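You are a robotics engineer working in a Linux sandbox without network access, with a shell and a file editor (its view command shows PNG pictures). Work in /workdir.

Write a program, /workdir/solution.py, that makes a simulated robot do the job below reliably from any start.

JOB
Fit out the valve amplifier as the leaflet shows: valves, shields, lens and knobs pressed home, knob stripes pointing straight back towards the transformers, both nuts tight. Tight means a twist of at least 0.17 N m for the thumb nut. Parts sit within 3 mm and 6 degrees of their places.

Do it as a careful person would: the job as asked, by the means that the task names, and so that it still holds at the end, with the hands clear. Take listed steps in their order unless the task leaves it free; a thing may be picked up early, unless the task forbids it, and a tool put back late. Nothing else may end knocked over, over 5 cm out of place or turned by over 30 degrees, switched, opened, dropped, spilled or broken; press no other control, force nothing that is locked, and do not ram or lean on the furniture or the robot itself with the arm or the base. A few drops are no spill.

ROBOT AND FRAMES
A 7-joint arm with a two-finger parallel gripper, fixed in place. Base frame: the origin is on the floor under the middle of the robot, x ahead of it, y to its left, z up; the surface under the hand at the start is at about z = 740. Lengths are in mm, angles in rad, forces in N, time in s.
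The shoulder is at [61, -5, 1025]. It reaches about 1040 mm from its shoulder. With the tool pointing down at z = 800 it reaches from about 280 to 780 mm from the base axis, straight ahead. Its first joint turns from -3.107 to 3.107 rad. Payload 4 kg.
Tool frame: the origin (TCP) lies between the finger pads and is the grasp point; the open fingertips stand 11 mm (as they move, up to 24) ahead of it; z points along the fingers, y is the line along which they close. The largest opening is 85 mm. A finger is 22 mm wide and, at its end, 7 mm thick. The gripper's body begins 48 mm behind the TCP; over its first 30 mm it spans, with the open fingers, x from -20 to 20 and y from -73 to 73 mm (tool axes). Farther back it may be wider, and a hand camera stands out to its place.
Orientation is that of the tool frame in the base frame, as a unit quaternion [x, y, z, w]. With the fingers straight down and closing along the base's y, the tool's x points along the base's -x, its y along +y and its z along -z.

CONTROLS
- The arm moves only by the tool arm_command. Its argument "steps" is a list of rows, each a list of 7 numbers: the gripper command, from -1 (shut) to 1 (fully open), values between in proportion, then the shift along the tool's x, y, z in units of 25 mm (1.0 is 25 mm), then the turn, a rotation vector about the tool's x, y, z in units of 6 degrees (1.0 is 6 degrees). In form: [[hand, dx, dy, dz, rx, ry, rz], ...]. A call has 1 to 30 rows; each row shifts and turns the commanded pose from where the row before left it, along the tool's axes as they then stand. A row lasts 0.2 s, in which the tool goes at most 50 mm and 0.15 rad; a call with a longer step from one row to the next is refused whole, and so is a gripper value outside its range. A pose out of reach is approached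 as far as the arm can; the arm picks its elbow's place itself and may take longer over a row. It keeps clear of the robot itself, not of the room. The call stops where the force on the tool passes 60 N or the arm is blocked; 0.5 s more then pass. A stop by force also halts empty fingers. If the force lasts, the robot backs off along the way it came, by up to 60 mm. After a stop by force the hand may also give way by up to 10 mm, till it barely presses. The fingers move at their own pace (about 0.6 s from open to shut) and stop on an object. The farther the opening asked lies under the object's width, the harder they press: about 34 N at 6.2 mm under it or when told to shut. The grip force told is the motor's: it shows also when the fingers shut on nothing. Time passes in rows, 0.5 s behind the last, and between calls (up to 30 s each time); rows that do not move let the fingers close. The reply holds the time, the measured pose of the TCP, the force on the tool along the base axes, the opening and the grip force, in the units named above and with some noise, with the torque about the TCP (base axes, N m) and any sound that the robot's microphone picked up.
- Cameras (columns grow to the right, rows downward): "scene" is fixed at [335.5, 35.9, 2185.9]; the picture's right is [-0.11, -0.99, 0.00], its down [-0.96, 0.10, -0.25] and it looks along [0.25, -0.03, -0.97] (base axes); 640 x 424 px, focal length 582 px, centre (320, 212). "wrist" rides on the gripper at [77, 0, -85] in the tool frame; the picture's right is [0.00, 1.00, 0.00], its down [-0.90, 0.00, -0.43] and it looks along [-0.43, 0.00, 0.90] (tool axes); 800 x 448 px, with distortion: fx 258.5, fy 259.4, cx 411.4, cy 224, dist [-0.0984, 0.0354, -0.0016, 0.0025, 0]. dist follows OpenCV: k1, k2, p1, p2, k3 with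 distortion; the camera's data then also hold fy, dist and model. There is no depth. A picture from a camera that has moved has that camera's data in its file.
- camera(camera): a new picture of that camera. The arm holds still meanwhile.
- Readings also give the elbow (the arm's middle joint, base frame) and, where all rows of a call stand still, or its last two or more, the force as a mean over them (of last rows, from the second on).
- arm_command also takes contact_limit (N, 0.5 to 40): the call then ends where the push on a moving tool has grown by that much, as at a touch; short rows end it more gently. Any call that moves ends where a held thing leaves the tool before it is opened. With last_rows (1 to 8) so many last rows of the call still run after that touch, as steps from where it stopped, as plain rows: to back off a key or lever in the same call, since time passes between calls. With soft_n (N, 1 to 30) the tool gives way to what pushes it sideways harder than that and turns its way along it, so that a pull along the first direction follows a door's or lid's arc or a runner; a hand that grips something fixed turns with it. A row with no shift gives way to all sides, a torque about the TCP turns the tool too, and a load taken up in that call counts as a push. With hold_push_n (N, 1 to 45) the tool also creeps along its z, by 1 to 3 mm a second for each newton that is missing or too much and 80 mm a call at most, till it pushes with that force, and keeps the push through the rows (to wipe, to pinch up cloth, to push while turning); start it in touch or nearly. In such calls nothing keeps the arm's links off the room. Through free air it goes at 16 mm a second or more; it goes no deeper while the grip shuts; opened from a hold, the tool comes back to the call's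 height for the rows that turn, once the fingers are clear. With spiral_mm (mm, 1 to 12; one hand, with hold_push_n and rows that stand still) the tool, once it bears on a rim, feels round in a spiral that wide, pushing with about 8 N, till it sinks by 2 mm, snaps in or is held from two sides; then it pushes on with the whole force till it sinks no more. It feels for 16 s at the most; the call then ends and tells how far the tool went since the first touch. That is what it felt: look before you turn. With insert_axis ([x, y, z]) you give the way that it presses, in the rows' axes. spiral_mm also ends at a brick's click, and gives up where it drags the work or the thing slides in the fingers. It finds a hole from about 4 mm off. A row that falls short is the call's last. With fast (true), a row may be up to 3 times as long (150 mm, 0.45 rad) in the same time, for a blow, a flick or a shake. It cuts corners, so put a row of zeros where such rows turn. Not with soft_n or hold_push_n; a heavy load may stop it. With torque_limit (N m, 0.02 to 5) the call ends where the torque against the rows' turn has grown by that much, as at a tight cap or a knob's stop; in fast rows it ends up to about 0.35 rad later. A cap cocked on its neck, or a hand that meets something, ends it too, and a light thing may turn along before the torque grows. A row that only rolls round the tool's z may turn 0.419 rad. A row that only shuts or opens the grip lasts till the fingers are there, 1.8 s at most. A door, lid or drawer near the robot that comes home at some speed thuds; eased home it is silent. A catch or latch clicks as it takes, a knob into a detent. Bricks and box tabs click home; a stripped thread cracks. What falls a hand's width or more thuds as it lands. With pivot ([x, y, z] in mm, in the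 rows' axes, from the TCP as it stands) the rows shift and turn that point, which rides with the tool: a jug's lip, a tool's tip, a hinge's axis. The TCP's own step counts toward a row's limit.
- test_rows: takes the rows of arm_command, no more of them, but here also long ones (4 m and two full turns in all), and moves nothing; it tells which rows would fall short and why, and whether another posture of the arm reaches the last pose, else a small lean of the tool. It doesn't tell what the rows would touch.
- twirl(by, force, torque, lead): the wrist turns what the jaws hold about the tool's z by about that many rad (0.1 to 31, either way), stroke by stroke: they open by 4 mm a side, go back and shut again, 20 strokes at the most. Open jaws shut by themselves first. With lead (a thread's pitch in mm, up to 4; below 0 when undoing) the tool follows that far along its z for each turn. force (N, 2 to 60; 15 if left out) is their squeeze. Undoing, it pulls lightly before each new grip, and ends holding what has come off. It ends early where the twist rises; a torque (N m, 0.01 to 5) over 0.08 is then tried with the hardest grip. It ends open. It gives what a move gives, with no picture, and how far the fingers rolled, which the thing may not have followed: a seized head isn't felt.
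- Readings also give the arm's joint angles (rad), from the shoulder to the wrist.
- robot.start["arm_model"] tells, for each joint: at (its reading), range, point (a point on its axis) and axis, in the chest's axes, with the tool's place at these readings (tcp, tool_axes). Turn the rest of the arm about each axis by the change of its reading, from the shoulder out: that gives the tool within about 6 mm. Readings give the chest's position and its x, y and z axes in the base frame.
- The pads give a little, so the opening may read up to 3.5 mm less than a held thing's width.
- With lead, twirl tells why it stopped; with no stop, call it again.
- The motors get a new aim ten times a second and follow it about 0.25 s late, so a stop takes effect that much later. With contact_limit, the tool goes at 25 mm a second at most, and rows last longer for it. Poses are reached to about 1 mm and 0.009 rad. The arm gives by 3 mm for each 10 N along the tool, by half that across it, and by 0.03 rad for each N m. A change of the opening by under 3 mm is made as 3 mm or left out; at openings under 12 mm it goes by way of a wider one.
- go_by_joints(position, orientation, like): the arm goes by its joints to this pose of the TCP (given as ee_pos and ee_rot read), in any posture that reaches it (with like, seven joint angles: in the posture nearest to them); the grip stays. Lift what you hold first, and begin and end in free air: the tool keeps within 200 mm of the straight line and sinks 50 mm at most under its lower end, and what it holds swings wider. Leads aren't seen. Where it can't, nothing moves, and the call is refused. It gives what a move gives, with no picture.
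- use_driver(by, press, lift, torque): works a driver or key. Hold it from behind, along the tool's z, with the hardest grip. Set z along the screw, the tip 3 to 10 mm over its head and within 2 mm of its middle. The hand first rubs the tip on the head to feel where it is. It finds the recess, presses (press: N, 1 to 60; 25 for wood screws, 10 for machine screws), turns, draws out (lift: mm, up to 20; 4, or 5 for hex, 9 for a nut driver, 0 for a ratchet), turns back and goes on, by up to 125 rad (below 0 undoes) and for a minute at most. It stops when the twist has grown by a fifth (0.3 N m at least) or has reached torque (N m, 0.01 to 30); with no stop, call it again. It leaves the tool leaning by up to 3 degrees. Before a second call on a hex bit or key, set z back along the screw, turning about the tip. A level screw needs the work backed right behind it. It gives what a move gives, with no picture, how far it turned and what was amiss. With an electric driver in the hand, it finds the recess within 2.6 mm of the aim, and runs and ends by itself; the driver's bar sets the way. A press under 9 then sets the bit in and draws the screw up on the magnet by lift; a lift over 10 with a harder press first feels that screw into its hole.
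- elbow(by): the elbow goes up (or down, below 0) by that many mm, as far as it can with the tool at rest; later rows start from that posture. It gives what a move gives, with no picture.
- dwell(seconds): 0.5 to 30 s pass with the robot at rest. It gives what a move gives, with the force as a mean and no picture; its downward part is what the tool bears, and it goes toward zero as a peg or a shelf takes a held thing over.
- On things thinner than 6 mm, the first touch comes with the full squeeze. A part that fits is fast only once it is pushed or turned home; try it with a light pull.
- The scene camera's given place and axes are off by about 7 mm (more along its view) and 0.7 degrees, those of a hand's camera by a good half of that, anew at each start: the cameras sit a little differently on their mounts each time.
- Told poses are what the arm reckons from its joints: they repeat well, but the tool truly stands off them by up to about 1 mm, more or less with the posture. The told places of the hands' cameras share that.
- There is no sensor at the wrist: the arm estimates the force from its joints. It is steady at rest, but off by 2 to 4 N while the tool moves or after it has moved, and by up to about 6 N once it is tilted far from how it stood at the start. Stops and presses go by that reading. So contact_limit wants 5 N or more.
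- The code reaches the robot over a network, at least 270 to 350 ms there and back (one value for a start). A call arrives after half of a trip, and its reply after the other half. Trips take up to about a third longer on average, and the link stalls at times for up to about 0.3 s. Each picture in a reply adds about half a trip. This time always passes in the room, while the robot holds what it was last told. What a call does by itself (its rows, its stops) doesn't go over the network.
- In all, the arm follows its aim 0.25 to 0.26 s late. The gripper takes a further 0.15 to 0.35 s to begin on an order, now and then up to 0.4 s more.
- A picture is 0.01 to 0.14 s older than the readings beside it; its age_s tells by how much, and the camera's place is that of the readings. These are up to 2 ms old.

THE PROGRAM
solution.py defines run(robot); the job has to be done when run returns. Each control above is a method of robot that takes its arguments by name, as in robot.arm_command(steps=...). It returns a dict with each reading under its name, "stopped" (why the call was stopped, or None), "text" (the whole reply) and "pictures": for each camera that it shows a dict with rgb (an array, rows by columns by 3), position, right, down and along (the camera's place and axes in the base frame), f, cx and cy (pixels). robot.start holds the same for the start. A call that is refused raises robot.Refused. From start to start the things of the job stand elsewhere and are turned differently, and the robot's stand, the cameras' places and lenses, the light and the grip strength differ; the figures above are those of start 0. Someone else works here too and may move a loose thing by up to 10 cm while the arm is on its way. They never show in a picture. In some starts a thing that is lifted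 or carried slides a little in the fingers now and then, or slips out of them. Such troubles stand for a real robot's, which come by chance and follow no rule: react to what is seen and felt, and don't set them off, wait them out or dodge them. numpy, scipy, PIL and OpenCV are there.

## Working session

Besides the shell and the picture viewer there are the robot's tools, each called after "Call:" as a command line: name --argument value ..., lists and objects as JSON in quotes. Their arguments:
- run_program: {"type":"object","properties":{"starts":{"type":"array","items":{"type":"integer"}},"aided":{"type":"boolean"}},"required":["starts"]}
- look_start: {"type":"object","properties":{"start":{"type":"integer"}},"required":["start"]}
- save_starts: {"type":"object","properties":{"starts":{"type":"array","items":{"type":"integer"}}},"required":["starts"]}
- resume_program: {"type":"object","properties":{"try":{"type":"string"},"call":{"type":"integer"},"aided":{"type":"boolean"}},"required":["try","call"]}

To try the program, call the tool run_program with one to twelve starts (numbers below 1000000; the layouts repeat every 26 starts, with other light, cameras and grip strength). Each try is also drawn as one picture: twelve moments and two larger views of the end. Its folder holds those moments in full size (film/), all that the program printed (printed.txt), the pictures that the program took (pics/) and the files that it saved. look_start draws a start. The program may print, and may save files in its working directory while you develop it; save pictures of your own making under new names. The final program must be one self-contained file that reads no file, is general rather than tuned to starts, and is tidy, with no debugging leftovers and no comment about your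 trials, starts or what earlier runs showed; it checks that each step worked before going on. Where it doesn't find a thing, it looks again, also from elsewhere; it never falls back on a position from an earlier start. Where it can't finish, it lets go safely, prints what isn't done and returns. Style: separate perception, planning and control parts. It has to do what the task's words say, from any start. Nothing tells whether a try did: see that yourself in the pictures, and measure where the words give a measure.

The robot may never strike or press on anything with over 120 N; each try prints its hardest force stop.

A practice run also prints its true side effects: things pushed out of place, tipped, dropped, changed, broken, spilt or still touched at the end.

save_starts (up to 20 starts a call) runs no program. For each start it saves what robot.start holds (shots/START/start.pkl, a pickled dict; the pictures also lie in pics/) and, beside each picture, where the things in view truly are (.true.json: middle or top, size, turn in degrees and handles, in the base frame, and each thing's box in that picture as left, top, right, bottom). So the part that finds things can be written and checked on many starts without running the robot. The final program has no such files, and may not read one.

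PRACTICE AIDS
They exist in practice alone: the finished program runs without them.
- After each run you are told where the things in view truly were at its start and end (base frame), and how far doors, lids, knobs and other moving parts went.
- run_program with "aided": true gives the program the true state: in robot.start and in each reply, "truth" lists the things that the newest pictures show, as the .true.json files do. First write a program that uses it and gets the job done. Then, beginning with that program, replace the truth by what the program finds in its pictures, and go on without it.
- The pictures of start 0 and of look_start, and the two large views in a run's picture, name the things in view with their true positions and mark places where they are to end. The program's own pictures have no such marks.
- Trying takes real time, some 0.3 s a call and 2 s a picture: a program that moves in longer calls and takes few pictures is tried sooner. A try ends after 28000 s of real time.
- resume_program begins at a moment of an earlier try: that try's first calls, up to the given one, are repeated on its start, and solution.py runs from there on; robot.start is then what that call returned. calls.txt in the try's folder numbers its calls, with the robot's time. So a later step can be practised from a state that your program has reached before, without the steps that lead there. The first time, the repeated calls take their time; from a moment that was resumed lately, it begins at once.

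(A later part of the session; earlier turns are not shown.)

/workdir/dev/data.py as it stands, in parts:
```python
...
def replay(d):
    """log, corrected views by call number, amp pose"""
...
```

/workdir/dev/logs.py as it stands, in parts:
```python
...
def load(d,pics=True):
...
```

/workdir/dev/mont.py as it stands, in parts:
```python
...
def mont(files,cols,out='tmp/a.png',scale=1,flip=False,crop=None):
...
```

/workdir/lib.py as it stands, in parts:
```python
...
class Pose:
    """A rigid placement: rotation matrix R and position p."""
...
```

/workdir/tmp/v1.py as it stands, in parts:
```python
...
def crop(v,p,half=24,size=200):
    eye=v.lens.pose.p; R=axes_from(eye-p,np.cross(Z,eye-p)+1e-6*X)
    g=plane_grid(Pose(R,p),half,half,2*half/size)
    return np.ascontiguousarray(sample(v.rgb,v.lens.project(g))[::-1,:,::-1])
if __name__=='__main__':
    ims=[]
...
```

Call:
run_program --starts '[22,24,0,3,5,13,18,9]' --aided true

```text
start 22: the program ran to its end; ended at 691 s after 269 calls; force stops 0; side effects: none; picture: runs/037_start22/film.png
truly, at the start (base frame, mm): valve amplifier middle [675.0, -60.0, 821.0], turned -90.0 degrees; valve guard middle [761.0, -416.0, 757.0], turned -82.0 degrees; small valve middle [532.0, 126.0, 750.0], turned -6.0 degrees; small valve middle [494.0, -87.0, 750.0], turned 159.0 degrees; small valve middle [752.0, 177.0, 750.0], turned 46.0 degrees; output valve middle [524.0, 15.0, 755.0], turned -42.0 degrees; output valve middle [849.0, 393.0, 755.0], turned -150.0 degrees; rectifier valve middle [640.0, 405.0, 758.0], turned -43.0 degrees; valve shield middle [440.0, 135.0, 754.0], turned -35.0 degrees; valve shield middle [731.0, 331.0, 754.0], turned 133.0 degrees; valve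 shield middle [463.0, 388.0, 754.0], turned 170.0 degrees; amplifier knob middle [461.0, -212.0, 748.0], turned -75.0 degrees; amplifier knob middle [670.0, -379.0, 748.0], turned -136.0 degrees; amplifier knob middle [555.0, -399.0, 748.0], turned -66.0 degrees; amplifier knob middle [536.0, -354.0, 748.0], turned 91.0 degrees; lamp lens middle [627.0, -369.0, 748.0], turned -35.0 degrees
truly, at the end (base frame, mm): valve amplifier middle [675.0, -60.0, 821.0], turned -90.0 degrees; valve guard middle [761.0, -416.0, 757.0], turned -82.0 degrees; small valve middle [532.0, 126.0, 750.0], turned -6.0 degrees; small valve middle [494.0, -87.0, 750.0], turned 159.0 degrees; small valve middle [752.0, 177.0, 750.0], turned 46.0 degrees; output valve middle [524.0, 15.0, 755.0], turned -42.0 degrees; output valve middle [849.0, 393.0, 755.0], turned -150.0 degrees; rectifier valve middle [640.0, 405.0, 758.0], turned -43.0 degrees; valve shield middle [440.0, 135.0, 754.0], turned -35.0 degrees; valve shield middle [731.0, 331.0, 754.0], turned 133.0 degrees; valve shield middle [463.0, 388.0, 754.0], turned 170.0 degrees; amplifier knob middle [435.0, 270.0, 748.0], turned 19.0 degrees; amplifier knob middle [670.0, -379.0, 748.0], turned -136.0 degrees; amplifier knob middle [555.0, -399.0, 748.0], turned -66.0 degrees; amplifier knob middle [536.0, -354.0, 748.0], turned 91.0 degrees; lamp lens middle [627.0, -369.0, 748.0], turned -35.0 degrees
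Not fitted: output valve, output valve, rectifier valve, small valve, small valve, small valve, valve shield, valve shield, valve shield, valve guard, thumb nut, thumb nut, knob, knob, knob, knob, lamp lens

start 24: the program ran to its end; ended at 731 s after 311 calls; force stops 0; side effects: none; picture: runs/037_start24/film.png
truly, at the start (base frame, mm): valve amplifier middle [625.0, -260.0, 821.0], turned -90.0 degrees; valve guard middle [708.0, -596.0, 757.0], turned -97.0 degrees; small valve middle [752.0, -44.0, 750.0], turned 131.0 degrees; small valve middle [608.0, -61.0, 750.0], turned -106.0 degrees; small valve middle [497.0, 63.0, 750.0], turned -49.0 degrees; output valve middle [743.0, 24.0, 755.0], turned -103.0 degrees; output valve middle [463.0, 110.0, 755.0], turned -108.0 degrees; rectifier valve middle [409.0, -189.0, 758.0], turned -22.0 degrees; valve shield middle [719.0, 167.0, 754.0], turned -165.0 degrees; valve shield middle [448.0, 67.0, 754.0], turned 81.0 degrees; valve shield middle [436.0, -15.0, 754.0], turned 146.0 degrees; amplifier knob middle [524.0, -454.0, 748.0], turned -22.0 degrees; amplifier knob middle [441.0, -509.0, 748.0], turned -141.0 degrees; amplifier knob middle [637.0, -675.0, 748.0], turned -141.0 degrees; amplifier knob middle [513.0, -546.0, 748.0], turned -43.0 degrees; lamp lens middle [481.0, -698.0, 748.0], turned 152.0 degrees
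truly, at the end (base frame, mm): valve amplifier middle [625.0, -260.0, 821.0], turned -90.0 degrees; valve guard middle [708.0, -596.0, 757.0], turned -97.0 degrees; small valve middle [752.0, -44.0, 750.0], turned 131.0 degrees; small valve middle [608.0, -61.0, 750.0], turned -106.0 degrees; small valve middle [497.0, 63.0, 750.0], turned -49.0 degrees; output valve middle [743.0, 24.0, 755.0], turned -103.0 degrees; output valve middle [463.0, 110.0, 755.0], turned -108.0 degrees; rectifier valve middle [409.0, -189.0, 758.0], turned -22.0 degrees; valve shield middle [719.0, 167.0, 754.0], turned -165.0 degrees; valve shield middle [448.0, 67.0, 754.0], turned 81.0 degrees; valve shield middle [436.0, -15.0, 754.0], turned 146.0 degrees; amplifier knob middle [524.0, -454.0, 748.0], turned -22.0 degrees; amplifier knob middle [345.0, -491.0, 748.0], turned -152.0 degrees; amplifier knob middle [637.0, -675.0, 748.0], turned -141.0 degrees; amplifier knob middle [513.0, -546.0, 748.0], turned -43.0 degrees; lamp lens middle [366.0, -368.0, 748.0], turned -174.0 degrees
Not fitted: output valve, output valve, rectifier valve, small valve, small valve, small valve, valve shield, valve shield, valve shield, valve guard, thumb nut, thumb nut, knob, knob, knob, knob, lamp lens

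start 0: the program ran to its end; ended at 678 s after 269 calls; force stops 0; side effects: none; picture: runs/037_start0/film.png
truly, at the start (base frame, mm): valve amplifier middle [737.0, -1.0, 821.0], turned -96.0 degrees; valve guard middle [751.0, -320.0, 757.0], turned -96.0 degrees; small valve middle [708.0, 435.0, 750.0], turned -129.0 degrees; small valve middle [538.0, 308.0, 750.0], turned 1.0 degrees; small valve middle [836.0, 214.0, 750.0], turned -26.0 degrees; output valve middle [857.0, 304.0, 755.0], turned 104.0 degrees; output valve middle [515.0, 201.0, 755.0], turned 75.0 degrees; rectifier valve middle [552.0, 123.0, 758.0], turned -41.0 degrees; valve shield middle [767.0, 369.0, 754.0], turned 29.0 degrees; valve shield middle [965.0, 306.0, 754.0], turned 34.0 degrees; valve shield middle [535.0, 13.0, 754.0], turned -174.0 degrees; amplifier knob middle [688.0, -269.0, 748.0], turned -102.0 degrees; amplifier knob middle [594.0, -250.0, 748.0], turned -140.0 degrees; amplifier knob middle [544.0, -243.0, 748.0], turned -112.0 degrees; amplifier knob middle [680.0, -461.0, 748.0], turned 164.0 degrees; lamp lens middle [593.0, -364.0, 748.0], turned -134.0 degrees
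truly, at the end (base frame, mm): valve amplifier middle [737.0, -1.0, 821.0], turned -96.0 degrees; valve guard middle [751.0, -320.0, 757.0], turned -96.0 degrees; small valve middle [708.0, 435.0, 750.0], turned -129.0 degrees; small valve middle [538.0, 308.0, 750.0], turned 1.0 degrees; small valve middle [836.0, 214.0, 750.0], turned -26.0 degrees; output valve middle [857.0, 304.0, 755.0], turned 104.0 degrees; output valve middle [515.0, 201.0, 755.0], turned 75.0 degrees; rectifier valve middle [552.0, 123.0, 758.0], turned -41.0 degrees; valve shield middle [767.0, 369.0, 754.0], turned 29.0 degrees; valve shield middle [965.0, 306.0, 754.0], turned 34.0 degrees; valve shield middle [535.0, 13.0, 754.0], turned -174.0 degrees; amplifier knob middle [688.0, -269.0, 748.0], turned -102.0 degrees; amplifier knob middle [594.0, -250.0, 748.0], turned -140.0 degrees; amplifier knob middle [437.0, -222.0, 748.0], turned -93.0 degrees; amplifier knob middle [680.0, -461.0, 748.0], turned 164.0 degrees; lamp lens middle [593.0, -364.0, 748.0], turned -134.0 degrees
Not fitted: output valve, output valve, rectifier valve, small valve, small valve, small valve, valve shield, valve shield, valve shield, valve guard, thumb nut, thumb nut, knob, knob, knob, knob, lamp lens

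start 3: the program ran to its end; ended at 801 s after 322 calls; force stops 0; side effects: none; picture: runs/037_start3/film.png
truly, at the start (base frame, mm): valve amplifier middle [675.0, -60.0, 821.0], turned -90.0 degrees; valve guard middle [778.0, -416.0, 757.0], turned -92.0 degrees; small valve middle [533.0, 168.0, 750.0], turned 11.0 degrees; small valve middle [618.0, 392.0, 750.0], turned -129.0 degrees; small valve middle [742.0, 312.0, 750.0], turned 143.0 degrees; output valve middle [834.0, 396.0, 755.0], turned 115.0 degrees; output valve middle [776.0, 181.0, 755.0], turned -96.0 degrees; rectifier valve middle [451.0, 279.0, 758.0], turned 25.0 degrees; valve shield middle [786.0, 274.0, 754.0], turned -40.0 degrees; valve shield middle [448.0, 92.0, 754.0], turned -114.0 degrees; valve shield middle [463.0, 24.0, 754.0], turned 16.0 degrees; amplifier knob middle [493.0, -151.0, 748.0], turned -172.0 degrees; amplifier knob middle [606.0, -313.0, 748.0], turned -117.0 degrees; amplifier knob middle [666.0, -374.0, 748.0], turned -171.0 degrees; amplifier knob middle [686.0, -443.0, 748.0], turned -86.0 degrees; lamp lens middle [609.0, -497.0, 748.0], turned 84.0 degrees
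truly, at the end (base frame, mm): valve amplifier middle [675.0, -60.0, 821.0], turned -90.0 degrees; valve guard middle [778.0, -416.0, 757.0], turned -92.0 degrees; small valve middle [533.0, 168.0, 750.0], turned 11.0 degrees; small valve middle [618.0, 392.0, 750.0], turned -129.0 degrees; small valve middle [742.0, 312.0, 750.0], turned 143.0 degrees; output valve middle [834.0, 396.0, 755.0], turned 115.0 degrees; output valve middle [776.0, 181.0, 755.0], turned -96.0 degrees; rectifier valve middle [451.0, 279.0, 758.0], turned 25.0 degrees; valve shield middle [786.0, 274.0, 754.0], turned -40.0 degrees; valve shield middle [448.0, 92.0, 754.0], turned -114.0 degrees; valve shield middle [463.0, 24.0, 754.0], turned 16.0 degrees; amplifier knob middle [442.0, -147.0, 748.0], turned -154.0 degrees; amplifier knob middle [606.0, -313.0, 748.0], turned -117.0 degrees; amplifier knob middle [666.0, -374.0, 748.0], turned -171.0 degrees; amplifier knob middle [686.0, -443.0, 748.0], turned -86.0 degrees; lamp lens middle [400.0, 440.0, 748.0], turned -68.0 degrees
Not fitted: output valve, output valve, rectifier valve, small valve, small valve, small valve, valve shield, valve shield, valve shield, valve guard, thumb nut, thumb nut, knob, knob, knob, knob, lamp lens

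start 5: the program ran to its end; ended at 695 s after 284 calls; force stops 0; side effects: none; picture: runs/037_start5/film.png
truly, at the start (base frame, mm): valve amplifier middle [625.0, -260.0, 821.0], turned -90.0 degrees; valve guard middle [691.0, -616.0, 757.0], turned -79.0 degrees; small valve middle [864.0, 115.0, 750.0], turned -107.0 degrees; small valve middle [446.0, 135.0, 750.0], turned 172.0 degrees; small valve middle [439.0, -234.0, 750.0], turned -98.0 degrees; output valve middle [839.0, 172.0, 755.0], turned 128.0 degrees; output valve middle [380.0, -141.0, 755.0], turned 15.0 degrees; rectifier valve middle [683.0, 170.0, 758.0], turned -52.0 degrees; valve shield middle [759.0, 27.0, 754.0], turned 67.0 degrees; valve shield middle [452.0, -158.0, 754.0], turned -23.0 degrees; valve shield middle [713.0, -48.0, 754.0], turned -92.0 degrees; amplifier knob middle [587.0, -468.0, 748.0], turned 135.0 degrees; amplifier knob middle [512.0, -490.0, 748.0], turned -145.0 degrees; amplifier knob middle [485.0, -582.0, 748.0], turned 25.0 degrees; amplifier knob middle [455.0, -660.0, 748.0], turned 98.0 degrees; lamp lens middle [563.0, -625.0, 748.0], turned -154.0 degrees
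truly, at the end (base frame, mm): valve amplifier middle [625.0, -260.0, 821.0], turned -90.0 degrees; valve guard middle [691.0, -616.0, 757.0], turned -79.0 degrees; small valve middle [864.0, 115.0, 750.0], turned -107.0 degrees; small valve middle [446.0, 135.0, 750.0], turned 172.0 degrees; small valve middle [439.0, -234.0, 750.0], turned -98.0 degrees; output valve middle [839.0, 172.0, 755.0], turned 128.0 degrees; output valve middle [380.0, -141.0, 755.0], turned 15.0 degrees; rectifier valve middle [683.0, 170.0, 758.0], turned -52.0 degrees; valve shield middle [759.0, 27.0, 754.0], turned 67.0 degrees; valve shield middle [452.0, -158.0, 754.0], turned -23.0 degrees; valve shield middle [713.0, -48.0, 754.0], turned -92.0 degrees; amplifier knob middle [587.0, -468.0, 748.0], turned 135.0 degrees; amplifier knob middle [363.0, -492.0, 748.0], turned -164.0 degrees; amplifier knob middle [485.0, -582.0, 748.0], turned 25.0 degrees; amplifier knob middle [455.0, -660.0, 748.0], turned 98.0 degrees; lamp lens middle [302.0, -429.0, 748.0], turned 91.0 degrees
Not fitted: output valve, output valve, rectifier valve, small valve, small valve, small valve, valve shield, valve shield, valve shield, valve guard, thumb nut, thumb nut, knob, knob, knob, knob, lamp lens

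start 13: the program ran to its end; ended at 481 s after 188 calls; force stops 0; side effects: none; picture: runs/037_start13/film.png
truly, at the start (base frame, mm): valve amplifier middle [499.0, -55.0, 821.0], turned 177.0 degrees; valve guard middle [693.0, -358.0, 757.0], turned -120.0 degrees; small valve middle [507.0, 102.0, 750.0], turned 3.0 degrees; small valve middle [707.0, 309.0, 750.0], turned -150.0 degrees; small valve middle [558.0, 116.0, 750.0], turned 19.0 degrees; output valve middle [465.0, 439.0, 755.0], turned -101.0 degrees; output valve middle [436.0, 199.0, 755.0], turned 14.0 degrees; rectifier valve middle [487.0, 201.0, 758.0], turned -173.0 degrees; valve shield middle [718.0, 495.0, 754.0], turned 180.0 degrees; valve shield middle [786.0, 382.0, 754.0], turned -25.0 degrees; valve shield middle [447.0, 344.0, 754.0], turned -180.0 degrees; amplifier knob middle [435.0, -233.0, 748.0], turned 87.0 degrees; amplifier knob middle [533.0, -279.0, 748.0], turned -151.0 degrees; amplifier knob middle [565.0, -211.0, 748.0], turned -61.0 degrees; amplifier knob middle [545.0, -412.0, 748.0], turned 4.0 degrees; lamp lens middle [515.0, -467.0, 748.0], turned -84.0 degrees
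truly, at the end (base frame, mm): valve amplifier middle [499.0, -55.0, 821.0], turned 177.0 degrees; valve guard middle [693.0, -358.0, 757.0], turned -120.0 degrees; small valve middle [507.0, 102.0, 750.0], turned 3.0 degrees; small valve middle [707.0, 309.0, 750.0], turned -150.0 degrees; small valve middle [558.0, 116.0, 750.0], turned 19.0 degrees; output valve middle [465.0, 439.0, 755.0], turned -101.0 degrees; output valve middle [436.0, 199.0, 755.0], turned 14.0 degrees; rectifier valve middle [487.0, 201.0, 758.0], turned -173.0 degrees; valve shield middle [718.0, 495.0, 754.0], turned 180.0 degrees; valve shield middle [786.0, 382.0, 754.0], turned -25.0 degrees; valve shield middle [447.0, 344.0, 754.0], turned -180.0 degrees; amplifier knob middle [435.0, -233.0, 748.0], turned 87.0 degrees; amplifier knob middle [328.0, 395.0, 748.0], turned -64.0 degrees; amplifier knob middle [565.0, -211.0, 748.0], turned -61.0 degrees; amplifier knob middle [545.0, -412.0, 748.0], turned 4.0 degrees; lamp lens middle [515.0, -467.0, 748.0], turned -84.0 degrees
Not fitted: output valve, output valve, rectifier valve, small valve, small valve, small valve, valve shield, valve shield, valve shield, valve guard, thumb nut, thumb nut, knob, knob, knob, knob, lamp lens

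start 18: the program ran to its end; ended at 774 s after 318 calls; force stops 0; side effects: none; picture: runs/037_start18/film.png
truly, at the start (base frame, mm): valve amplifier middle [625.0, -160.0, 821.0], turned -90.0 degrees; valve guard middle [682.0, -478.0, 757.0], turned -85.0 degrees; small valve middle [460.0, 112.0, 750.0], turned -77.0 degrees; small valve middle [479.0, -171.0, 750.0], turned -25.0 degrees; small valve middle [521.0, 276.0, 750.0], turned 17.0 degrees; output valve middle [418.0, -63.0, 755.0], turned 167.0 degrees; output valve middle [686.0, 323.0, 755.0], turned -97.0 degrees; rectifier valve middle [670.0, 187.0, 758.0], turned 60.0 degrees; valve shield middle [715.0, 245.0, 754.0], turned -14.0 degrees; valve shield middle [855.0, 120.0, 754.0], turned -166.0 degrees; valve shield middle [774.0, 88.0, 754.0], turned -27.0 degrees; amplifier knob middle [532.0, -364.0, 748.0], turned -31.0 degrees; amplifier knob middle [405.0, -338.0, 748.0], turned -154.0 degrees; amplifier knob middle [485.0, -531.0, 748.0], turned -103.0 degrees; amplifier knob middle [568.0, -515.0, 748.0], turned 155.0 degrees; lamp lens middle [551.0, -596.0, 748.0], turned 148.0 degrees
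truly, at the end (base frame, mm): valve amplifier middle [625.0, -160.0, 821.0], turned -90.0 degrees; valve guard middle [682.0, -478.0, 757.0], turned -85.0 degrees; small valve middle [460.0, 112.0, 750.0], turned -77.0 degrees; small valve middle [479.0, -171.0, 750.0], turned -25.0 degrees; small valve middle [521.0, 276.0, 750.0], turned 17.0 degrees; output valve middle [418.0, -63.0, 755.0], turned 167.0 degrees; output valve middle [686.0, 323.0, 755.0], turned -97.0 degrees; rectifier valve middle [670.0, 187.0, 758.0], turned 60.0 degrees; valve shield middle [715.0, 245.0, 754.0], turned -14.0 degrees; valve shield middle [855.0, 120.0, 754.0], turned -166.0 degrees; valve shield middle [774.0, 88.0, 754.0], turned -27.0 degrees; amplifier knob middle [532.0, -364.0, 748.0], turned -31.0 degrees; amplifier knob middle [485.0, -531.0, 748.0], turned -103.0 degrees; amplifier knob middle [568.0, -515.0, 748.0], turned 155.0 degrees; lamp lens middle [395.0, -329.0, 748.0], turned 149.0 degrees; thumb nut middle [344.0, -449.0, 747.0], turned 174.0 degrees
Not fitted: output valve, output valve, rectifier valve, small valve, small valve, small valve, valve shield, valve shield, valve shield, valve guard, thumb nut, thumb nut, knob, knob, knob, knob, lamp lens

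start 9: the program ran to its end; ended at 531 s after 212 calls; force stops 0; side effects: none; picture: runs/037_start9/film.png
truly, at the start (base frame, mm): valve amplifier middle [675.0, -10.0, 821.0], turned -90.0 degrees; valve guard middle [734.0, -377.0, 757.0], turned -113.0 degrees; small valve middle [583.0, 430.0, 750.0], turned 101.0 degrees; small valve middle [499.0, 120.0, 750.0], turned 140.0 degrees; small valve middle [479.0, -53.0, 750.0], turned -178.0 degrees; output valve middle [843.0, 338.0, 755.0], turned 86.0 degrees; output valve middle [714.0, 200.0, 755.0], turned 36.0 degrees; rectifier valve middle [440.0, 42.0, 758.0], turned 84.0 degrees; valve shield middle [424.0, 177.0, 754.0], turned 51.0 degrees; valve shield middle [882.0, 247.0, 754.0], turned -133.0 degrees; valve shield middle [788.0, 404.0, 754.0], turned -21.0 degrees; amplifier knob middle [524.0, -224.0, 748.0], turned -81.0 degrees; amplifier knob middle [518.0, -306.0, 748.0], turned -171.0 degrees; amplifier knob middle [529.0, -348.0, 748.0], turned -97.0 degrees; amplifier knob middle [625.0, -448.0, 748.0], turned 40.0 degrees; lamp lens middle [559.0, -422.0, 748.0], turned 176.0 degrees
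truly, at the end (base frame, mm): valve amplifier middle [675.0, -10.0, 821.0], turned -90.0 degrees; valve guard middle [734.0, -377.0, 757.0], turned -113.0 degrees; small valve middle [583.0, 430.0, 750.0], turned 101.0 degrees; small valve middle [479.0, -53.0, 750.0], turned -178.0 degrees; output valve middle [843.0, 338.0, 755.0], turned 86.0 degrees; output valve middle [714.0, 200.0, 755.0], turned 36.0 degrees; rectifier valve middle [440.0, 42.0, 758.0], turned 84.0 degrees; valve shield middle [788.0, 404.0, 754.0], turned -21.0 degrees; amplifier knob middle [397.0, -341.0, 748.0], turned -133.0 degrees; amplifier knob middle [518.0, -306.0, 748.0], turned -171.0 degrees; amplifier knob middle [529.0, -348.0, 748.0], turned -97.0 degrees; amplifier knob middle [625.0, -448.0, 748.0], turned 40.0 degrees; lamp lens middle [559.0, -422.0, 748.0], turned 176.0 degrees; thumb nut middle [430.0, 300.0, 747.0], turned -35.0 degrees; thumb nut middle [626.0, -263.0, 747.0], turned 58.0 degrees; guard rest middle [734.0, -377.0, 747.0], turned -113.0 degrees
Not fitted: output valve, output valve, rectifier valve, small valve, small valve, small valve, valve shield, valve shield, valve shield, valve guard, thumb nut, thumb nut, knob, knob, knob, knob, lamp lens
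```

```bash
cd /workdir; for s in 22 24 0 3 5 13 18 9; do echo "== $s"; cut -c1-150 runs/037_start$s/say.txt | sed 's/np.float64//g;s/array//g' | awk '{printf "%s", ($2 ~ /^(seen|gap|laid|lost|touched|refused|plan)/ ? " |"$0 : "\n"$0)}' | sed 's/  */ /g' | cut -c1-230; echo; done | head -120
```

```text
== 22

47 thumb nut 0 [ 441. -153. 747.] ((3.4), (2.8), ([-7.3, 0. , 20.4]), ([-0.61, 0. , 0.79]), ([ 405., -330., 7 |51 seen 0.85 moved 0.9 0 |56 gap 0.1 off [ 0.3 0. -0.7] |62 laid [ 0.6 -0.8 -2.2]
73 thumb nut 1 [ 405. -330. 752.] ((3.1), (2.9), ([ 0. , 0. , 19.4]), ([-0.79, 0. , -0.61]), ([ 405., -330., 7 |77 seen 0.84 moved 4.8 1 |82 gap 0.1 off [-0.4 -0.4 -0.3] |88 laid [-0.3 -0.2 -1.8]
99 thumb nut 2 [ 405. -330. 747.] ((3.4), (2.7), ([-7.3, -0. , 20.4]), ([-0.61, 0. , 0.79]), ([ 405., -330., 7 |103 seen 0.70 moved 0.9 0 |108 gap 0.1 off [-0.3 -0.1 0.2] |114 laid [ 0.3 -0.2 -1.9]
125 thumb nut 1 [ 405. -330. 752.] ((3.1), (2.9), ([ 0. , 0. , 19.4]), ([-0.79, 0. , -0.61]), ([ 405., -330., |129 seen 0.84 moved 1.1 1 |134 gap 0.1 off [-0.6 0. -0.8] |140 laid [-0.2 0. -2.7]
158 knob 0 [ 461. -212. 748.] ((2.9), (3.1), ([-6.4, 0. , 19.3]), ([-0.61, 0. , 0.79]), ([ 455., -220., 759.] |162 seen 0.52 moved 0.6 0 |167 gap 0.5 off [ 0.4 -0.1 0.5] |173 laid [-0.1 0.4 -2. ]
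184 knob 1 [ 455. -220. 751.] ((3.8), (1.5), ([-1.7, -0. , 20.6]), ([ 0.87, -0. , -0.5 ]), ([435., 270., 752.])) |188 seen 0.94 moved 1.7 0 |193 gap -0.1 off [ 0.2 0.9 -0.2] |198 laid [ 0. -0.5 -0. ]
209 knob 2 [435. 270. 748.] ((2.8), (3.1), ([-6.4, 0. , 19.3]), ([-0.61, 0. , 0.79]), ([ 455., -220., 759.])) |213 seen 0.54 moved 0.2 0 |218 gap 0.5 off [-0. 0.7 -0.7] |224 laid [-0.5 -0.7 -1.1]
235 knob 1 [ 455. -220. 751.] ((3.8), (1.5), ([-1.7, 0. , 20.6]), ([ 0.87, -0. , -0.5 ]), ([435., 270., 752.])) |239 seen 0.92 moved 8.9 3 |244 gap 0.5 off [-0.4 -0.1 0.1] |249 laid [ 0.2 -0.4 -2. ]
268 lamp lens 0 [ 627. -369. 748.] None
268 lamp lens 0 [ 627. -369. 748.] None
268 lamp lens 0 [ 627. -369. 748.] None
peak MB 416

== 24

46 thumb nut 0 [ 479. -366. 747.] ((3.7), (2.8), ([-7.3, 0. , 20.4]), ([-0.61, 0. , 0.79]), ([395., 299., 759. |51 seen 0.88 moved 0.5 0 |56 gap 0.1 off [0.5 0.1 0.4] |62 laid [-0.2 -1.5 -2.6]
70 thumb nut 1 [395. 299. 752.] ((3.7), (2.4), ([ 1.4, 0. , 20.1]), ([-0.79, -0. , -0.61]), ([395., 299., 752.])) |75 seen 0.81 moved 4.4 0 |80 gap 0.1 off [ 0.2 0.5 -0.4] |86 laid [-0.1 -0.4 -1.9]
94 thumb nut 2 [395. 299. 747.] ((3.4), (2.8), ([-7.3, 0. , 20.4]), ([-0.61, 0. , 0.79]), ([ 365., -371., 759. |98 seen 0.74 moved 0.7 0 |103 gap -1.0 off [-0.5 0.3 0.1] |109 laid [-0.7 -0.1 -1.8]
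117 thumb nut 1 [395. 299. 752.] ((3.0), (2.9), ([ 0. , -0. , 19.4]), ([-0.79, -0. , -0.61]), ([395., 299., 754.]) |121 seen 0.85 moved 2.6 1 |125 gap 0.1 off [-0. -0.2 0.1] |131 laid [ 0.4 -0.7 -1.8]
147 knob 0 [ 440. -510. 748.] ((2.9), (3.0), ([-6.4, 0. , 19.3]), ([-0.61, 0. , 0.79]), ([ 365., -371., 759.] |151 seen 0.70 moved 0.4 0 |156 gap 0.4 off [-1.5 0.3 -0.1] |162 laid [ 0.4 0.4 -2.1]
173 knob 1 [ 365. -371. 751.] ((3.4), (2.0), ([ 0.6, 0. , 21.2]), ([-0.79, 0. , -0.61]), ([ 345., -491., 752.] |177 seen 0.87 moved 1.8 3 |182 gap 0.4 off [-0. -0.2 -0.1] |188 laid [-0.3 0.6 -2.6]
199 knob 2 [ 345. -491. 748.] ((2.9), (3.0), ([-6.4, 0. , 19.3]), ([-0.61, 0. , 0.79]), ([ 345., -491., 759.] |203 seen 0.56 moved 1.2 0 |208 gap 0.4 off [-0.1 0.5 0. ] |214 laid [-0.1 0.7 -2.6]
225 knob 1 [ 345. -491. 751.] ((3.2), (1.8), ([ 0.6, -0. , 21.2]), ([-0.79, -0. , -0.61]), ([ 345., -491., 752.] |229 seen 0.84 moved 1.7 2 |234 gap 0.4 off [-0.5 -0.2 -0.3] |240 laid [-0.1 0.3 -2.4]
258 lamp lens 0 [ 481. -699. 748.] ((3.2), (2.9), ([-4.3, 0. , 21.8]), ([-0.61, 0. , 0.79]), ([ 365., -371., |262 seen 0.71 moved 0.3 0 |267 gap 0.3 off [-0.6 0.5 0.5] |273 laid [-0.6 -0.2 -1.8]
284 lamp lens 1 [ 365. -371. 748.] ((4.5), (3.1), ([-6.3, 0. , 19.7]), ([-0.71, -0. , -0.71]), ([ 365., -371., |288 seen 0.67 moved 0.6 3 |293 gap 0.3 off [-0.4 -0.1 0.1] |299 laid [ 0.2 0.2 -1.7]
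310 lamp lens 2 [ 365. -371. 748.] None
310 lamp lens 2 [ 365. -371. 748.] None
310 lamp lens 2 [ 365. -371. 748.] None
peak MB 421

== 0

46 thumb nut 0 [529. -40. 747.] ((3.7), (2.7), ([-7.3, -0. , 20.4]), ([-0.61, 0. , 0.79]), ([427., 310., 759.])) |50 seen 0.75 moved 0.6 0 |55 gap -0.3 off [ 0.6 -0.3 -0.5] |61 laid [-0.4 0.7 -2.1]
72 thumb nut 1 [427. 310. 752.] ((3.5), (2.9), ([ 0. , 0. , 19.4]), ([-0.79, -0. , -0.61]), ([427., 310., 754.])) |77 seen 0.72 moved 3.5 1 |82 gap 0.0 off [ 0.4 -0.3 0. ] |88 laid [-0.1 -0.7 -1.8]
99 thumb nut 2 [427. 310. 747.] ((3.4), (2.7), ([-7.3, 0. , 20.4]), ([-0.61, 0. , 0.79]), ([427., 310., 759.])) |103 seen 0.53 moved 0.6 0 |108 gap 0.0 off [-0.3 0.1 -1.3] |114 laid [ 0. -0.2 -2.3]
125 thumb nut 1 [427. 310. 752.] ((3.2), (2.4), ([ 1.4, 0. , 20.1]), ([-0.79, 0. , -0.61]), ([ 497., -120., 752 |129 seen 0.76 moved 1.5 0 |134 gap 0.0 off [-0.5 -0.1 -0.5] |140 laid [-0.1 0. -2. ]
158 knob 0 [ 543. -242. 748.] ((2.8), (3.1), ([-6.4, 0. , 19.3]), ([-0.61, 0. , 0.79]), ([427., 310., 759.])) |162 seen 0.70 moved 0.2 0 |167 gap 0.5 off [-0.3 0. -0.3] |173 laid [-0.6 -0.1 -2.5]
184 knob 1 [427. 310. 751.] ((3.6), (1.7), ([-1.2, 0. , 20.7]), ([-0.71, 0. , -0.71]), ([ 437., -220., 753.])) |188 seen 0.90 moved 0.4 2 |193 gap 0.5 off [ 0.4 0.5 -0.6] |199 laid [ 0.4 -0. -2.5]
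210 knob 2 [427. 310. 748.] ((2.8), (3.1), ([-6.4, 0. , 19.3]), ([-0.61, 0. , 0.79]), ([427., 310., 759.])) |214 seen 0.51 moved 2.9 0 |219 gap 0.5 off [-0.5 0.1 -0.3] |225 laid [ 0.7 -0. -1.8]
236 knob 1 [427. 310. 751.] ((3.6), (1.7), ([-1.2, 0. , 20.7]), ([-0.71, 0. , -0.71]), ([ 437., -220., 753.])) |240 seen 0.89 moved 5.4 0 |244 gap 0.5 off [ 0.8 -0.1 0.1] |250 laid [-0.3 -0.3 -1. ]
268 lamp lens 0 [ 593. -363. 748.] None
268 lamp lens 0 [ 593. -363. 748.] None
268 lamp lens 0 [ 593. -363. 748.] None
peak MB 416

== 3

47 thumb nut 0 [ 473. -258. 747.] ((3.4), (2.7), ([-7.3, 0. , 20.4]), ([-0.61, 0. , 0.79]), ([ 434., -300., 7 |51 seen 0.87 moved 0.4 0 |56 gap 0.2 off [-0.4 -0.3 -0. ] |62 laid [ 0.1 0.1 -2.8]
73 thumb nut 1 [ 434. -300. 752.] ((3.1), (2.9), ([ 0. , 0. , 19.4]), ([-0.79, 0. , -0.61]), ([ 394., -420., 7 |77 seen 0.84 moved 2.7 1 |82 gap 0.2 off [ 0.1 -0.6 0.1] |88 laid [ 0.2 -0.3 -2.4]
99 thumb nut 2 [ 394. -420. 747.] ((3.4), (2.7), ([-7.3, 0. , 20.4]), ([-0.61, 0. , 0.79]), ([ 434., -300., 7 |103 seen 0.76 moved 0.4 0 |108 gap -0.4 off [-0.1 0.6 -0.1] |114 laid [-0.8 -0.1 -2.4]
125 thumb nut 1 [ 434. -300. 752.] ((3.1), (2.9), ([ 0. , 0. , 19.4]), ([-0.79, 0. , -0.61]), ([ 394., -420., |129 seen 0.86 moved 1.4 1 |134 gap 0.2 off [0.2 0.1 0.3] |140 laid [-0.1 -0.2 -1.6]
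158 knob 0 [ 492. -151. 748.] ((3.0), (3.1), ([-6.4, 0. , 19.3]), ([-0.61, 0. , 0.79]), ([ 444., -150., 759.] |162 seen 0.69 moved 0.8 0 |167 gap 0.4 off [ 0.9 0.1 -0.2] |173 laid [ 0.4 -0.6 -2.5]
184 knob 1 [ 444. -150. 751.] ((3.7), (2.0), ([ 0.3, 0. , 19.5]), ([ 0.87, -0. , -0.5 ]), ([ 454., -270., 755.] |188 seen 0.94 moved 0.9 1 |193 gap 0.4 off [1.2 0.8 0.1] |199 laid [ 0.4 -0. -1.7]
210 knob 2 [ 454. -270. 748.] ((2.9), (3.1), ([-6.4, 0. , 19.3]), ([-0.61, 0. , 0.79]), ([ 444., -150., 759.] |214 seen 0.53 moved 0.4 0 |219 gap -0.5 off [-0.2 -0.3 0.2] |225 laid [ 0.2 -0.5 -2. ]
236 knob 1 [ 454. -270. 751.] ((3.8), (1.4), ([-0.5, 0. , 21.4]), ([-0.71, -0. , -0.71]), ([ 444., -150., 753.] |240 seen 0.89 moved 3.3 1 |245 gap 0.4 off [-0.7 -0.4 -0.5] |251 laid [-0.8 -0.2 -2.4]
269 lamp lens 0 [ 608. -497. 748.] ((3.3), (3.8), ([-6.7, 0. , 20. ]), ([-0.61, 0. , 0.79]), ([ 454., -270., |273 seen 0.74 moved 0.6 0 |278 gap 0.3 off [ 0.6 0.2 -0.4] |284 laid [-1. 0.2 -1.9]
295 lamp lens 1 [ 454. -270. 748.] ((4.7), (3.1), ([-6.3, 0. , 19.7]), ([-0.71, -0. , -0.71]), ([394., 440., 758 |299 seen 0.72 moved 10.0 4 |304 gap 0.6 off [ 0. -0.2 -0.2] |310 laid [-0. -0.4 -1.9]
321 lamp lens 2 [394. 440. 748.] None
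321 lamp lens 2 [394. 440. 748.] None
321 lamp lens 2 [394. 440. 748.] None
peak MB 417

== 5

47 thumb nut 0 [ 369. -589. 747.] ((3.4), (2.6), ([-7.3, 0. , 20.4]), ([-0.61, 0. , 0.79]), ([ 365., -370., 7 |51 seen 0.92 moved 0.6 0 |56 gap 0.2 off [-0.5 -0.2 -1. ] |62 laid [ 0.2 0. -2.2]
73 thumb nut 1 [ 365. -370. 752.] ((3.7), (2.1), ([-0.3, 0. , 19.7]), ([-0.71, 0. , -0.71]), ([ 365., -370., 7 |77 seen 0.80 moved 2.6 1 |82 gap 0.2 off [-0.2 -0.4 0.2] |88 laid [ 0.3 0.2 -1.8]
99 thumb nut 2 [ 365. -370. 747.] ((3.4), (2.7), ([-7.3, -0. , 20.4]), ([-0.61, 0. , 0.79]), ([ 365., -370., 7 |103 seen 0.73 moved 0.2 0 |108 gap 0.2 off [ 0.2 -0.9 -0.5] |110 lost 0.0 [ 373. -367. 897.]
125 knob 0 [ 512. -490. 748.] ((3.1), (3.1), ([-6.4, 0. , 19.3]), ([-0.61, 0. , 0.79]), ([395., 300., 759.])) |130 seen 0.76 moved 0.8 0 |135 gap 0.4 off [ 0.2 -0. -0.1] |141 laid [-0.2 -0. -2.6]
152 knob 1 [ 345. -500. 751.] ((3.3), (2.0), ([ 0.3, -0. , 19.5]), ([ 0.87, 0. , -0.5 ]), ([ 345., -500., 755.] |156 seen 0.93 moved 2.6 1 |161 gap 0.4 off [ 0. 0.1 -0.8] |167 laid [-0.9 0.7 -2.4]
179 knob 2 [ 345. -500. 748.] ((2.8), (3.0), ([-6.4, 0. , 19.3]), ([-0.61, 0. , 0.79]), ([ 345., -500., 759.] |183 seen 0.59 moved 1.2 0 |188 gap 0.1 off [-0.5 0.3 -0.5] |194 laid [-0.4 -0. -2.5]
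205 knob 1 [ 345. -500. 751.] ((3.2), (1.9), ([ 0.6, 0. , 21.2]), ([-0.79, -0. , -0.61]), ([ 345., -500., 752.] |209 seen 0.84 moved 6.6 1 |214 gap 0.4 off [-0.6 0.4 -0.1] |216 lost 0.0 [ 356. -498. 865.]
231 lamp lens 0 [ 563. -625. 748.] ((3.3), (2.9), ([-4.3, 0. , 21.8]), ([-0.61, 0. , 0.79]), ([ 305., -430., |235 seen 0.75 moved 0.2 0 |240 gap 0.3 off [ 0.5 0.6 -0.6] |246 laid [ 0. 1.1 -2.6]
257 lamp lens 1 [ 305. -430. 748.] ((4.7), (3.0), ([ 4.3, 0. , 20.6]), ([ 0.87, -0. , -0.5 ]), ([ 305., -430., |261 seen 0.75 moved 5.2 10 |266 gap 0.6 off [ 0.2 -0.2 0.1] |272 laid [ 0.4 -0.2 -2.2]
283 lamp lens 2 [ 305. -430. 748.] None
283 lamp lens 2 [ 305. -430. 748.] None
283 lamp lens 2 [ 305. -430. 748.] None
peak MB 416

== 13

49 thumb nut 0 [ 581. -341. 747.] ((3.4), (2.7), ([-7.3, 0. , 20.4]), ([-0.61, 0. , 0.79]), ([ 359., -375., 7 |53 seen 0.90 moved 0.1 0 |58 gap 0.1 off [-0.2 -0.2 0.3] |64 lost 0.0 [348. 395. 810.]
75 knob 0 [ 534. -280. 748.] ((2.9), (3.0), ([-6.4, 0. , 19.3]), ([-0.61, 0. , 0.79]), ([329., 395., 759.])) |79 seen 0.80 moved 0.3 0 |84 gap 0.3 off [ 0.3 -0.4 -0.6] |90 laid [ 0.2 -0.2 -2. ]
101 knob 1 [329. 395. 751.] ((3.6), (1.7), ([-1.2, 0. , 20.7]), ([-0.71, -0. , -0.71]), ([329., 395., 753.])) |105 seen 0.88 moved 1.7 0 |110 gap 0.3 off [-0.6 -0.7 -0.7] |116 laid [-1. 0.2 -0.8]
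127 knob 2 [329. 395. 748.] ((2.8), (3.1), ([-6.4, 0. , 19.3]), ([-0.61, 0. , 0.79]), ([329., 395., 759.])) |131 seen 0.55 moved 5.6 0 |136 gap 0.3 off [ 0. -0.2 -0.7] |142 laid [-0.2 0.5 -1.6]
153 knob 1 [329. 395. 751.] ((3.6), (1.7), ([-1.2, 0. , 20.7]), ([-0.71, -0. , -0.71]), ([329., 395., 753.])) |157 seen 0.91 moved 3.6 0 |162 gap 0.3 off [ 0.7 0.1 -1.1] |168 laid [ 0.2 -0.5 -2.2]
187 lamp lens 0 [ 515. -467. 748.] None
187 lamp lens 0 [ 515. -467. 748.] None
187 lamp lens 0 [ 515. -467. 748.] None
peak MB 416

== 18

47 thumb nut 0 [ 427. -290. 747.] ((3.5), (2.8), ([-7.3, 0. , 20.4]), ([-0.61, 0. , 0.79]), ([ 344., -450., 7 |51 seen 0.89 moved 0.4 0 |56 gap 0.1 off [-0.1 -0.8 0.4] |62 laid [-0.3 -0.1 -2.3]
73 thumb nut 1 [ 344. -450. 752.] ((3.1), (2.3), ([ 1.4, 0. , 20.1]), ([-0.79, -0. , -0.61]), ([ 344., -450., 7 |77 seen 0.81 moved 0.5 1 |81 gap 0.1 off [ 0.3 -0. 0.3] |87 laid [-0.5 -0. -2.3]
98 thumb nut 2 [ 344. -450. 747.] ((3.4), (2.7), ([-7.3, 0. , 20.4]), ([-0.61, 0. , 0.79]), ([ 344., -450., 7 |102 seen 0.76 moved 1.0 0 |106 gap -0.3 off [ 0.4 0.6 -0.3] |112 laid [-0.1 0. -1.6]
123 thumb nut 1 [ 344. -450. 752.] ((3.1), (2.3), ([ 1.4, 0. , 20.1]), ([-0.79, -0. , -0.61]), ([ 344., -450., |127 seen 0.81 moved 4.1 2 |131 gap 0.1 off [-0.6 0. -0.5] |137 laid [-0.6 0.1 -2. ]
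155 knob 0 [ 405. -338. 748.] ((2.9), (3.1), ([-6.4, -0. , 19.3]), ([-0.61, 0. , 0.79]), ([ 394., -330., 759.] |159 seen 0.56 moved 0.6 0 |164 gap 0.4 off [-0.2 -0.5 -0.2] |170 laid [ 0.4 0.1 -1.9]
181 knob 1 [ 394. -330. 751.] ((3.5), (1.7), ([-1.2, 0. , 20.7]), ([-0.71, 0. , -0.71]), ([394., 340., 753.])) |185 seen 0.81 moved 1.3 1 |190 gap 0.4 off [ 0.2 0.2 -0.1] |196 laid [-0.4 0.3 -1.9]
207 knob 2 [394. 340. 748.] ((2.8), (3.2), ([-6.4, 0. , 19.3]), ([-0.61, 0. , 0.79]), ([ 394., -330., 759.])) |211 seen 0.69 moved 3.9 0 |215 gap 0.4 off [-0. -0.3 -0.8] |220 laid [-0.8 -0.4 -2.1]
231 knob 1 [394. 340. 751.] ((3.5), (2.0), ([ 0.3, 0. , 19.5]), ([ 0.87, -0. , -0.5 ]), ([394., 340., 755.])) |235 seen 0.88 moved 3.9 1 |240 gap 0.4 off [ 0. -0.1 -1.1] |246 laid [ 0. 0.4 -0.6]
265 lamp lens 0 [ 551. -596. 748.] ((3.3), (2.9), ([-4.3, 0. , 21.8]), ([-0.61, 0. , 0.79]), ([ 394., -330., |269 seen 0.72 moved 0.4 0 |274 gap 0.3 off [-0.1 -0.6 -0.6] |280 laid [ 0.2 -0.5 -2.3]
291 lamp lens 1 [ 394. -330. 748.] ((4.5), (3.2), ([-6.3, 0. , 19.7]), ([-0.71, 0. , -0.71]), ([ 394., -330., |295 seen 0.67 moved 1.1 1 |300 gap 0.3 off [0.1 0.5 0.1] |306 laid [ 0.6 0. -2.2]
317 lamp lens 2 [ 394. -330. 748.] None
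317 lamp lens 2 [ 394. -330. 748.] None
317 lamp lens 2 [ 394. -330. 748.] None
peak MB 417

== 9

48 thumb nut 0 [ 476. -105. 747.] ((3.4), (2.8), ([-7.3, 0. , 20.4]), ([-0.61, 0. , 0.79]), ([415., 320., 759. |52 seen 0.93 moved 0.0 0 |57 gap 0.1 off [-0.3 -0.3 -0.3] |63 laid [ 0.4 -0. -1.7]
74 thumb nut 1 [415. 320. 752.] ((3.1), (2.4), ([ 1.4, 0. , 20.1]), ([-0.79, 0. , -0.61]), ([415., 320., 752.])) |78 seen 0.88 moved 1.7 0 |83 gap 0.1 off [ 0. -0.5 0.5] |85 lost 0.0 [404. 330. 925.]
100 knob 0 [ 524. -225. 748.] ((3.2), (3.1), ([-6.4, 0. , 19.3]), ([-0.61, 0. , 0.79]), ([ 395., -340., 759.] |104 seen 0.75 moved 0.4 0 |109 gap 0.4 off [ 0.3 -0.1 0.3] |115 laid [ 0.2 -0.2 -0.7]
126 knob 1 [ 395. -340. 751.] ((3.3), (2.1), ([ 0.3, 0. , 19.5]), ([ 0.87, 0. , -0.5 ]), ([ 395., -340., 755.] |130 seen 0.91 moved 5.2 4 |134 gap 0.4 off [-0. -0.4 -0.8] |140 laid [-0.9 -1.1 -0.2]
152 knob 2 [ 395. -340. 748.] ((2.9), (3.1), ([-6.4, 0. , 19.3]), ([-0.61, 0. , 0.79]), ([ 445., -200., 759.] |156 seen 0.70 moved 1.2 0 |161 gap 0.0 off [-0.7 0.2 0.2] |167 laid [ 0.1 0.1 -1.7]
178 knob 1 [ 445. -200. 751.] ((3.6), (2.0), ([ 0.6, 0. , 21.2]), ([-0.79, -0. , -0.61]), ([ 395., -340., 752.] |182 seen 0.91 moved 5.0 1 |187 gap 0.4 off [ 0.3 -1. -0.9] |193 laid [ 0.4 0.4 -1.9]
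211 lamp lens 0 [ 559. -422. 748.] None
211 lamp lens 0 [ 559. -422. 748.] None
211 lamp lens 0 [ 559. -422. 748.] None
```

```bash
cd /workdir; cat > tmp/v2.py <<'E'
import sys,glob; sys.path.insert(0,'.')
from dev.data import *
from tmp.v1 import crop
def cases(kinds=('thumb nut','knob','lamp lens')):
    for d in sorted(glob.glob('runs/037_start*')):
        L,V,amp=replay(d)
        for e in pickle.load(open(d+'/tips.pkl','rb')):
            if e and e[0] in kinds:
                name,state,a,b,R,p=e
                yield d[14:],KINDS[name],state,Pose(R,p),[V[n] for n in V.calls if a<n<=b]
if __name__=='__main__':
    ims=[]; sel=sys.argv[2].split(',')
    for s,k,state,pose,views in cases([sys.argv[1]]):
        if str(state) not in sel: continue
        row=[crop(v,pose.p,18,120) for v in (views[:1]+views[2:3]+views[-2:])]
        cv2.putText(row[0],f'{s} st{state} n{len(views)}',(2,12),0,.45,(255,255,255),1); ims+=row
    mont(ims,12)
E
python tmp/v2.py 'lamp lens' 0,1,2; cp tmp/a.png tmp/a1.png; python tmp/v2.py knob 0,2; cp tmp/a.png tmp/a2.png
```

```text
(no output)
```

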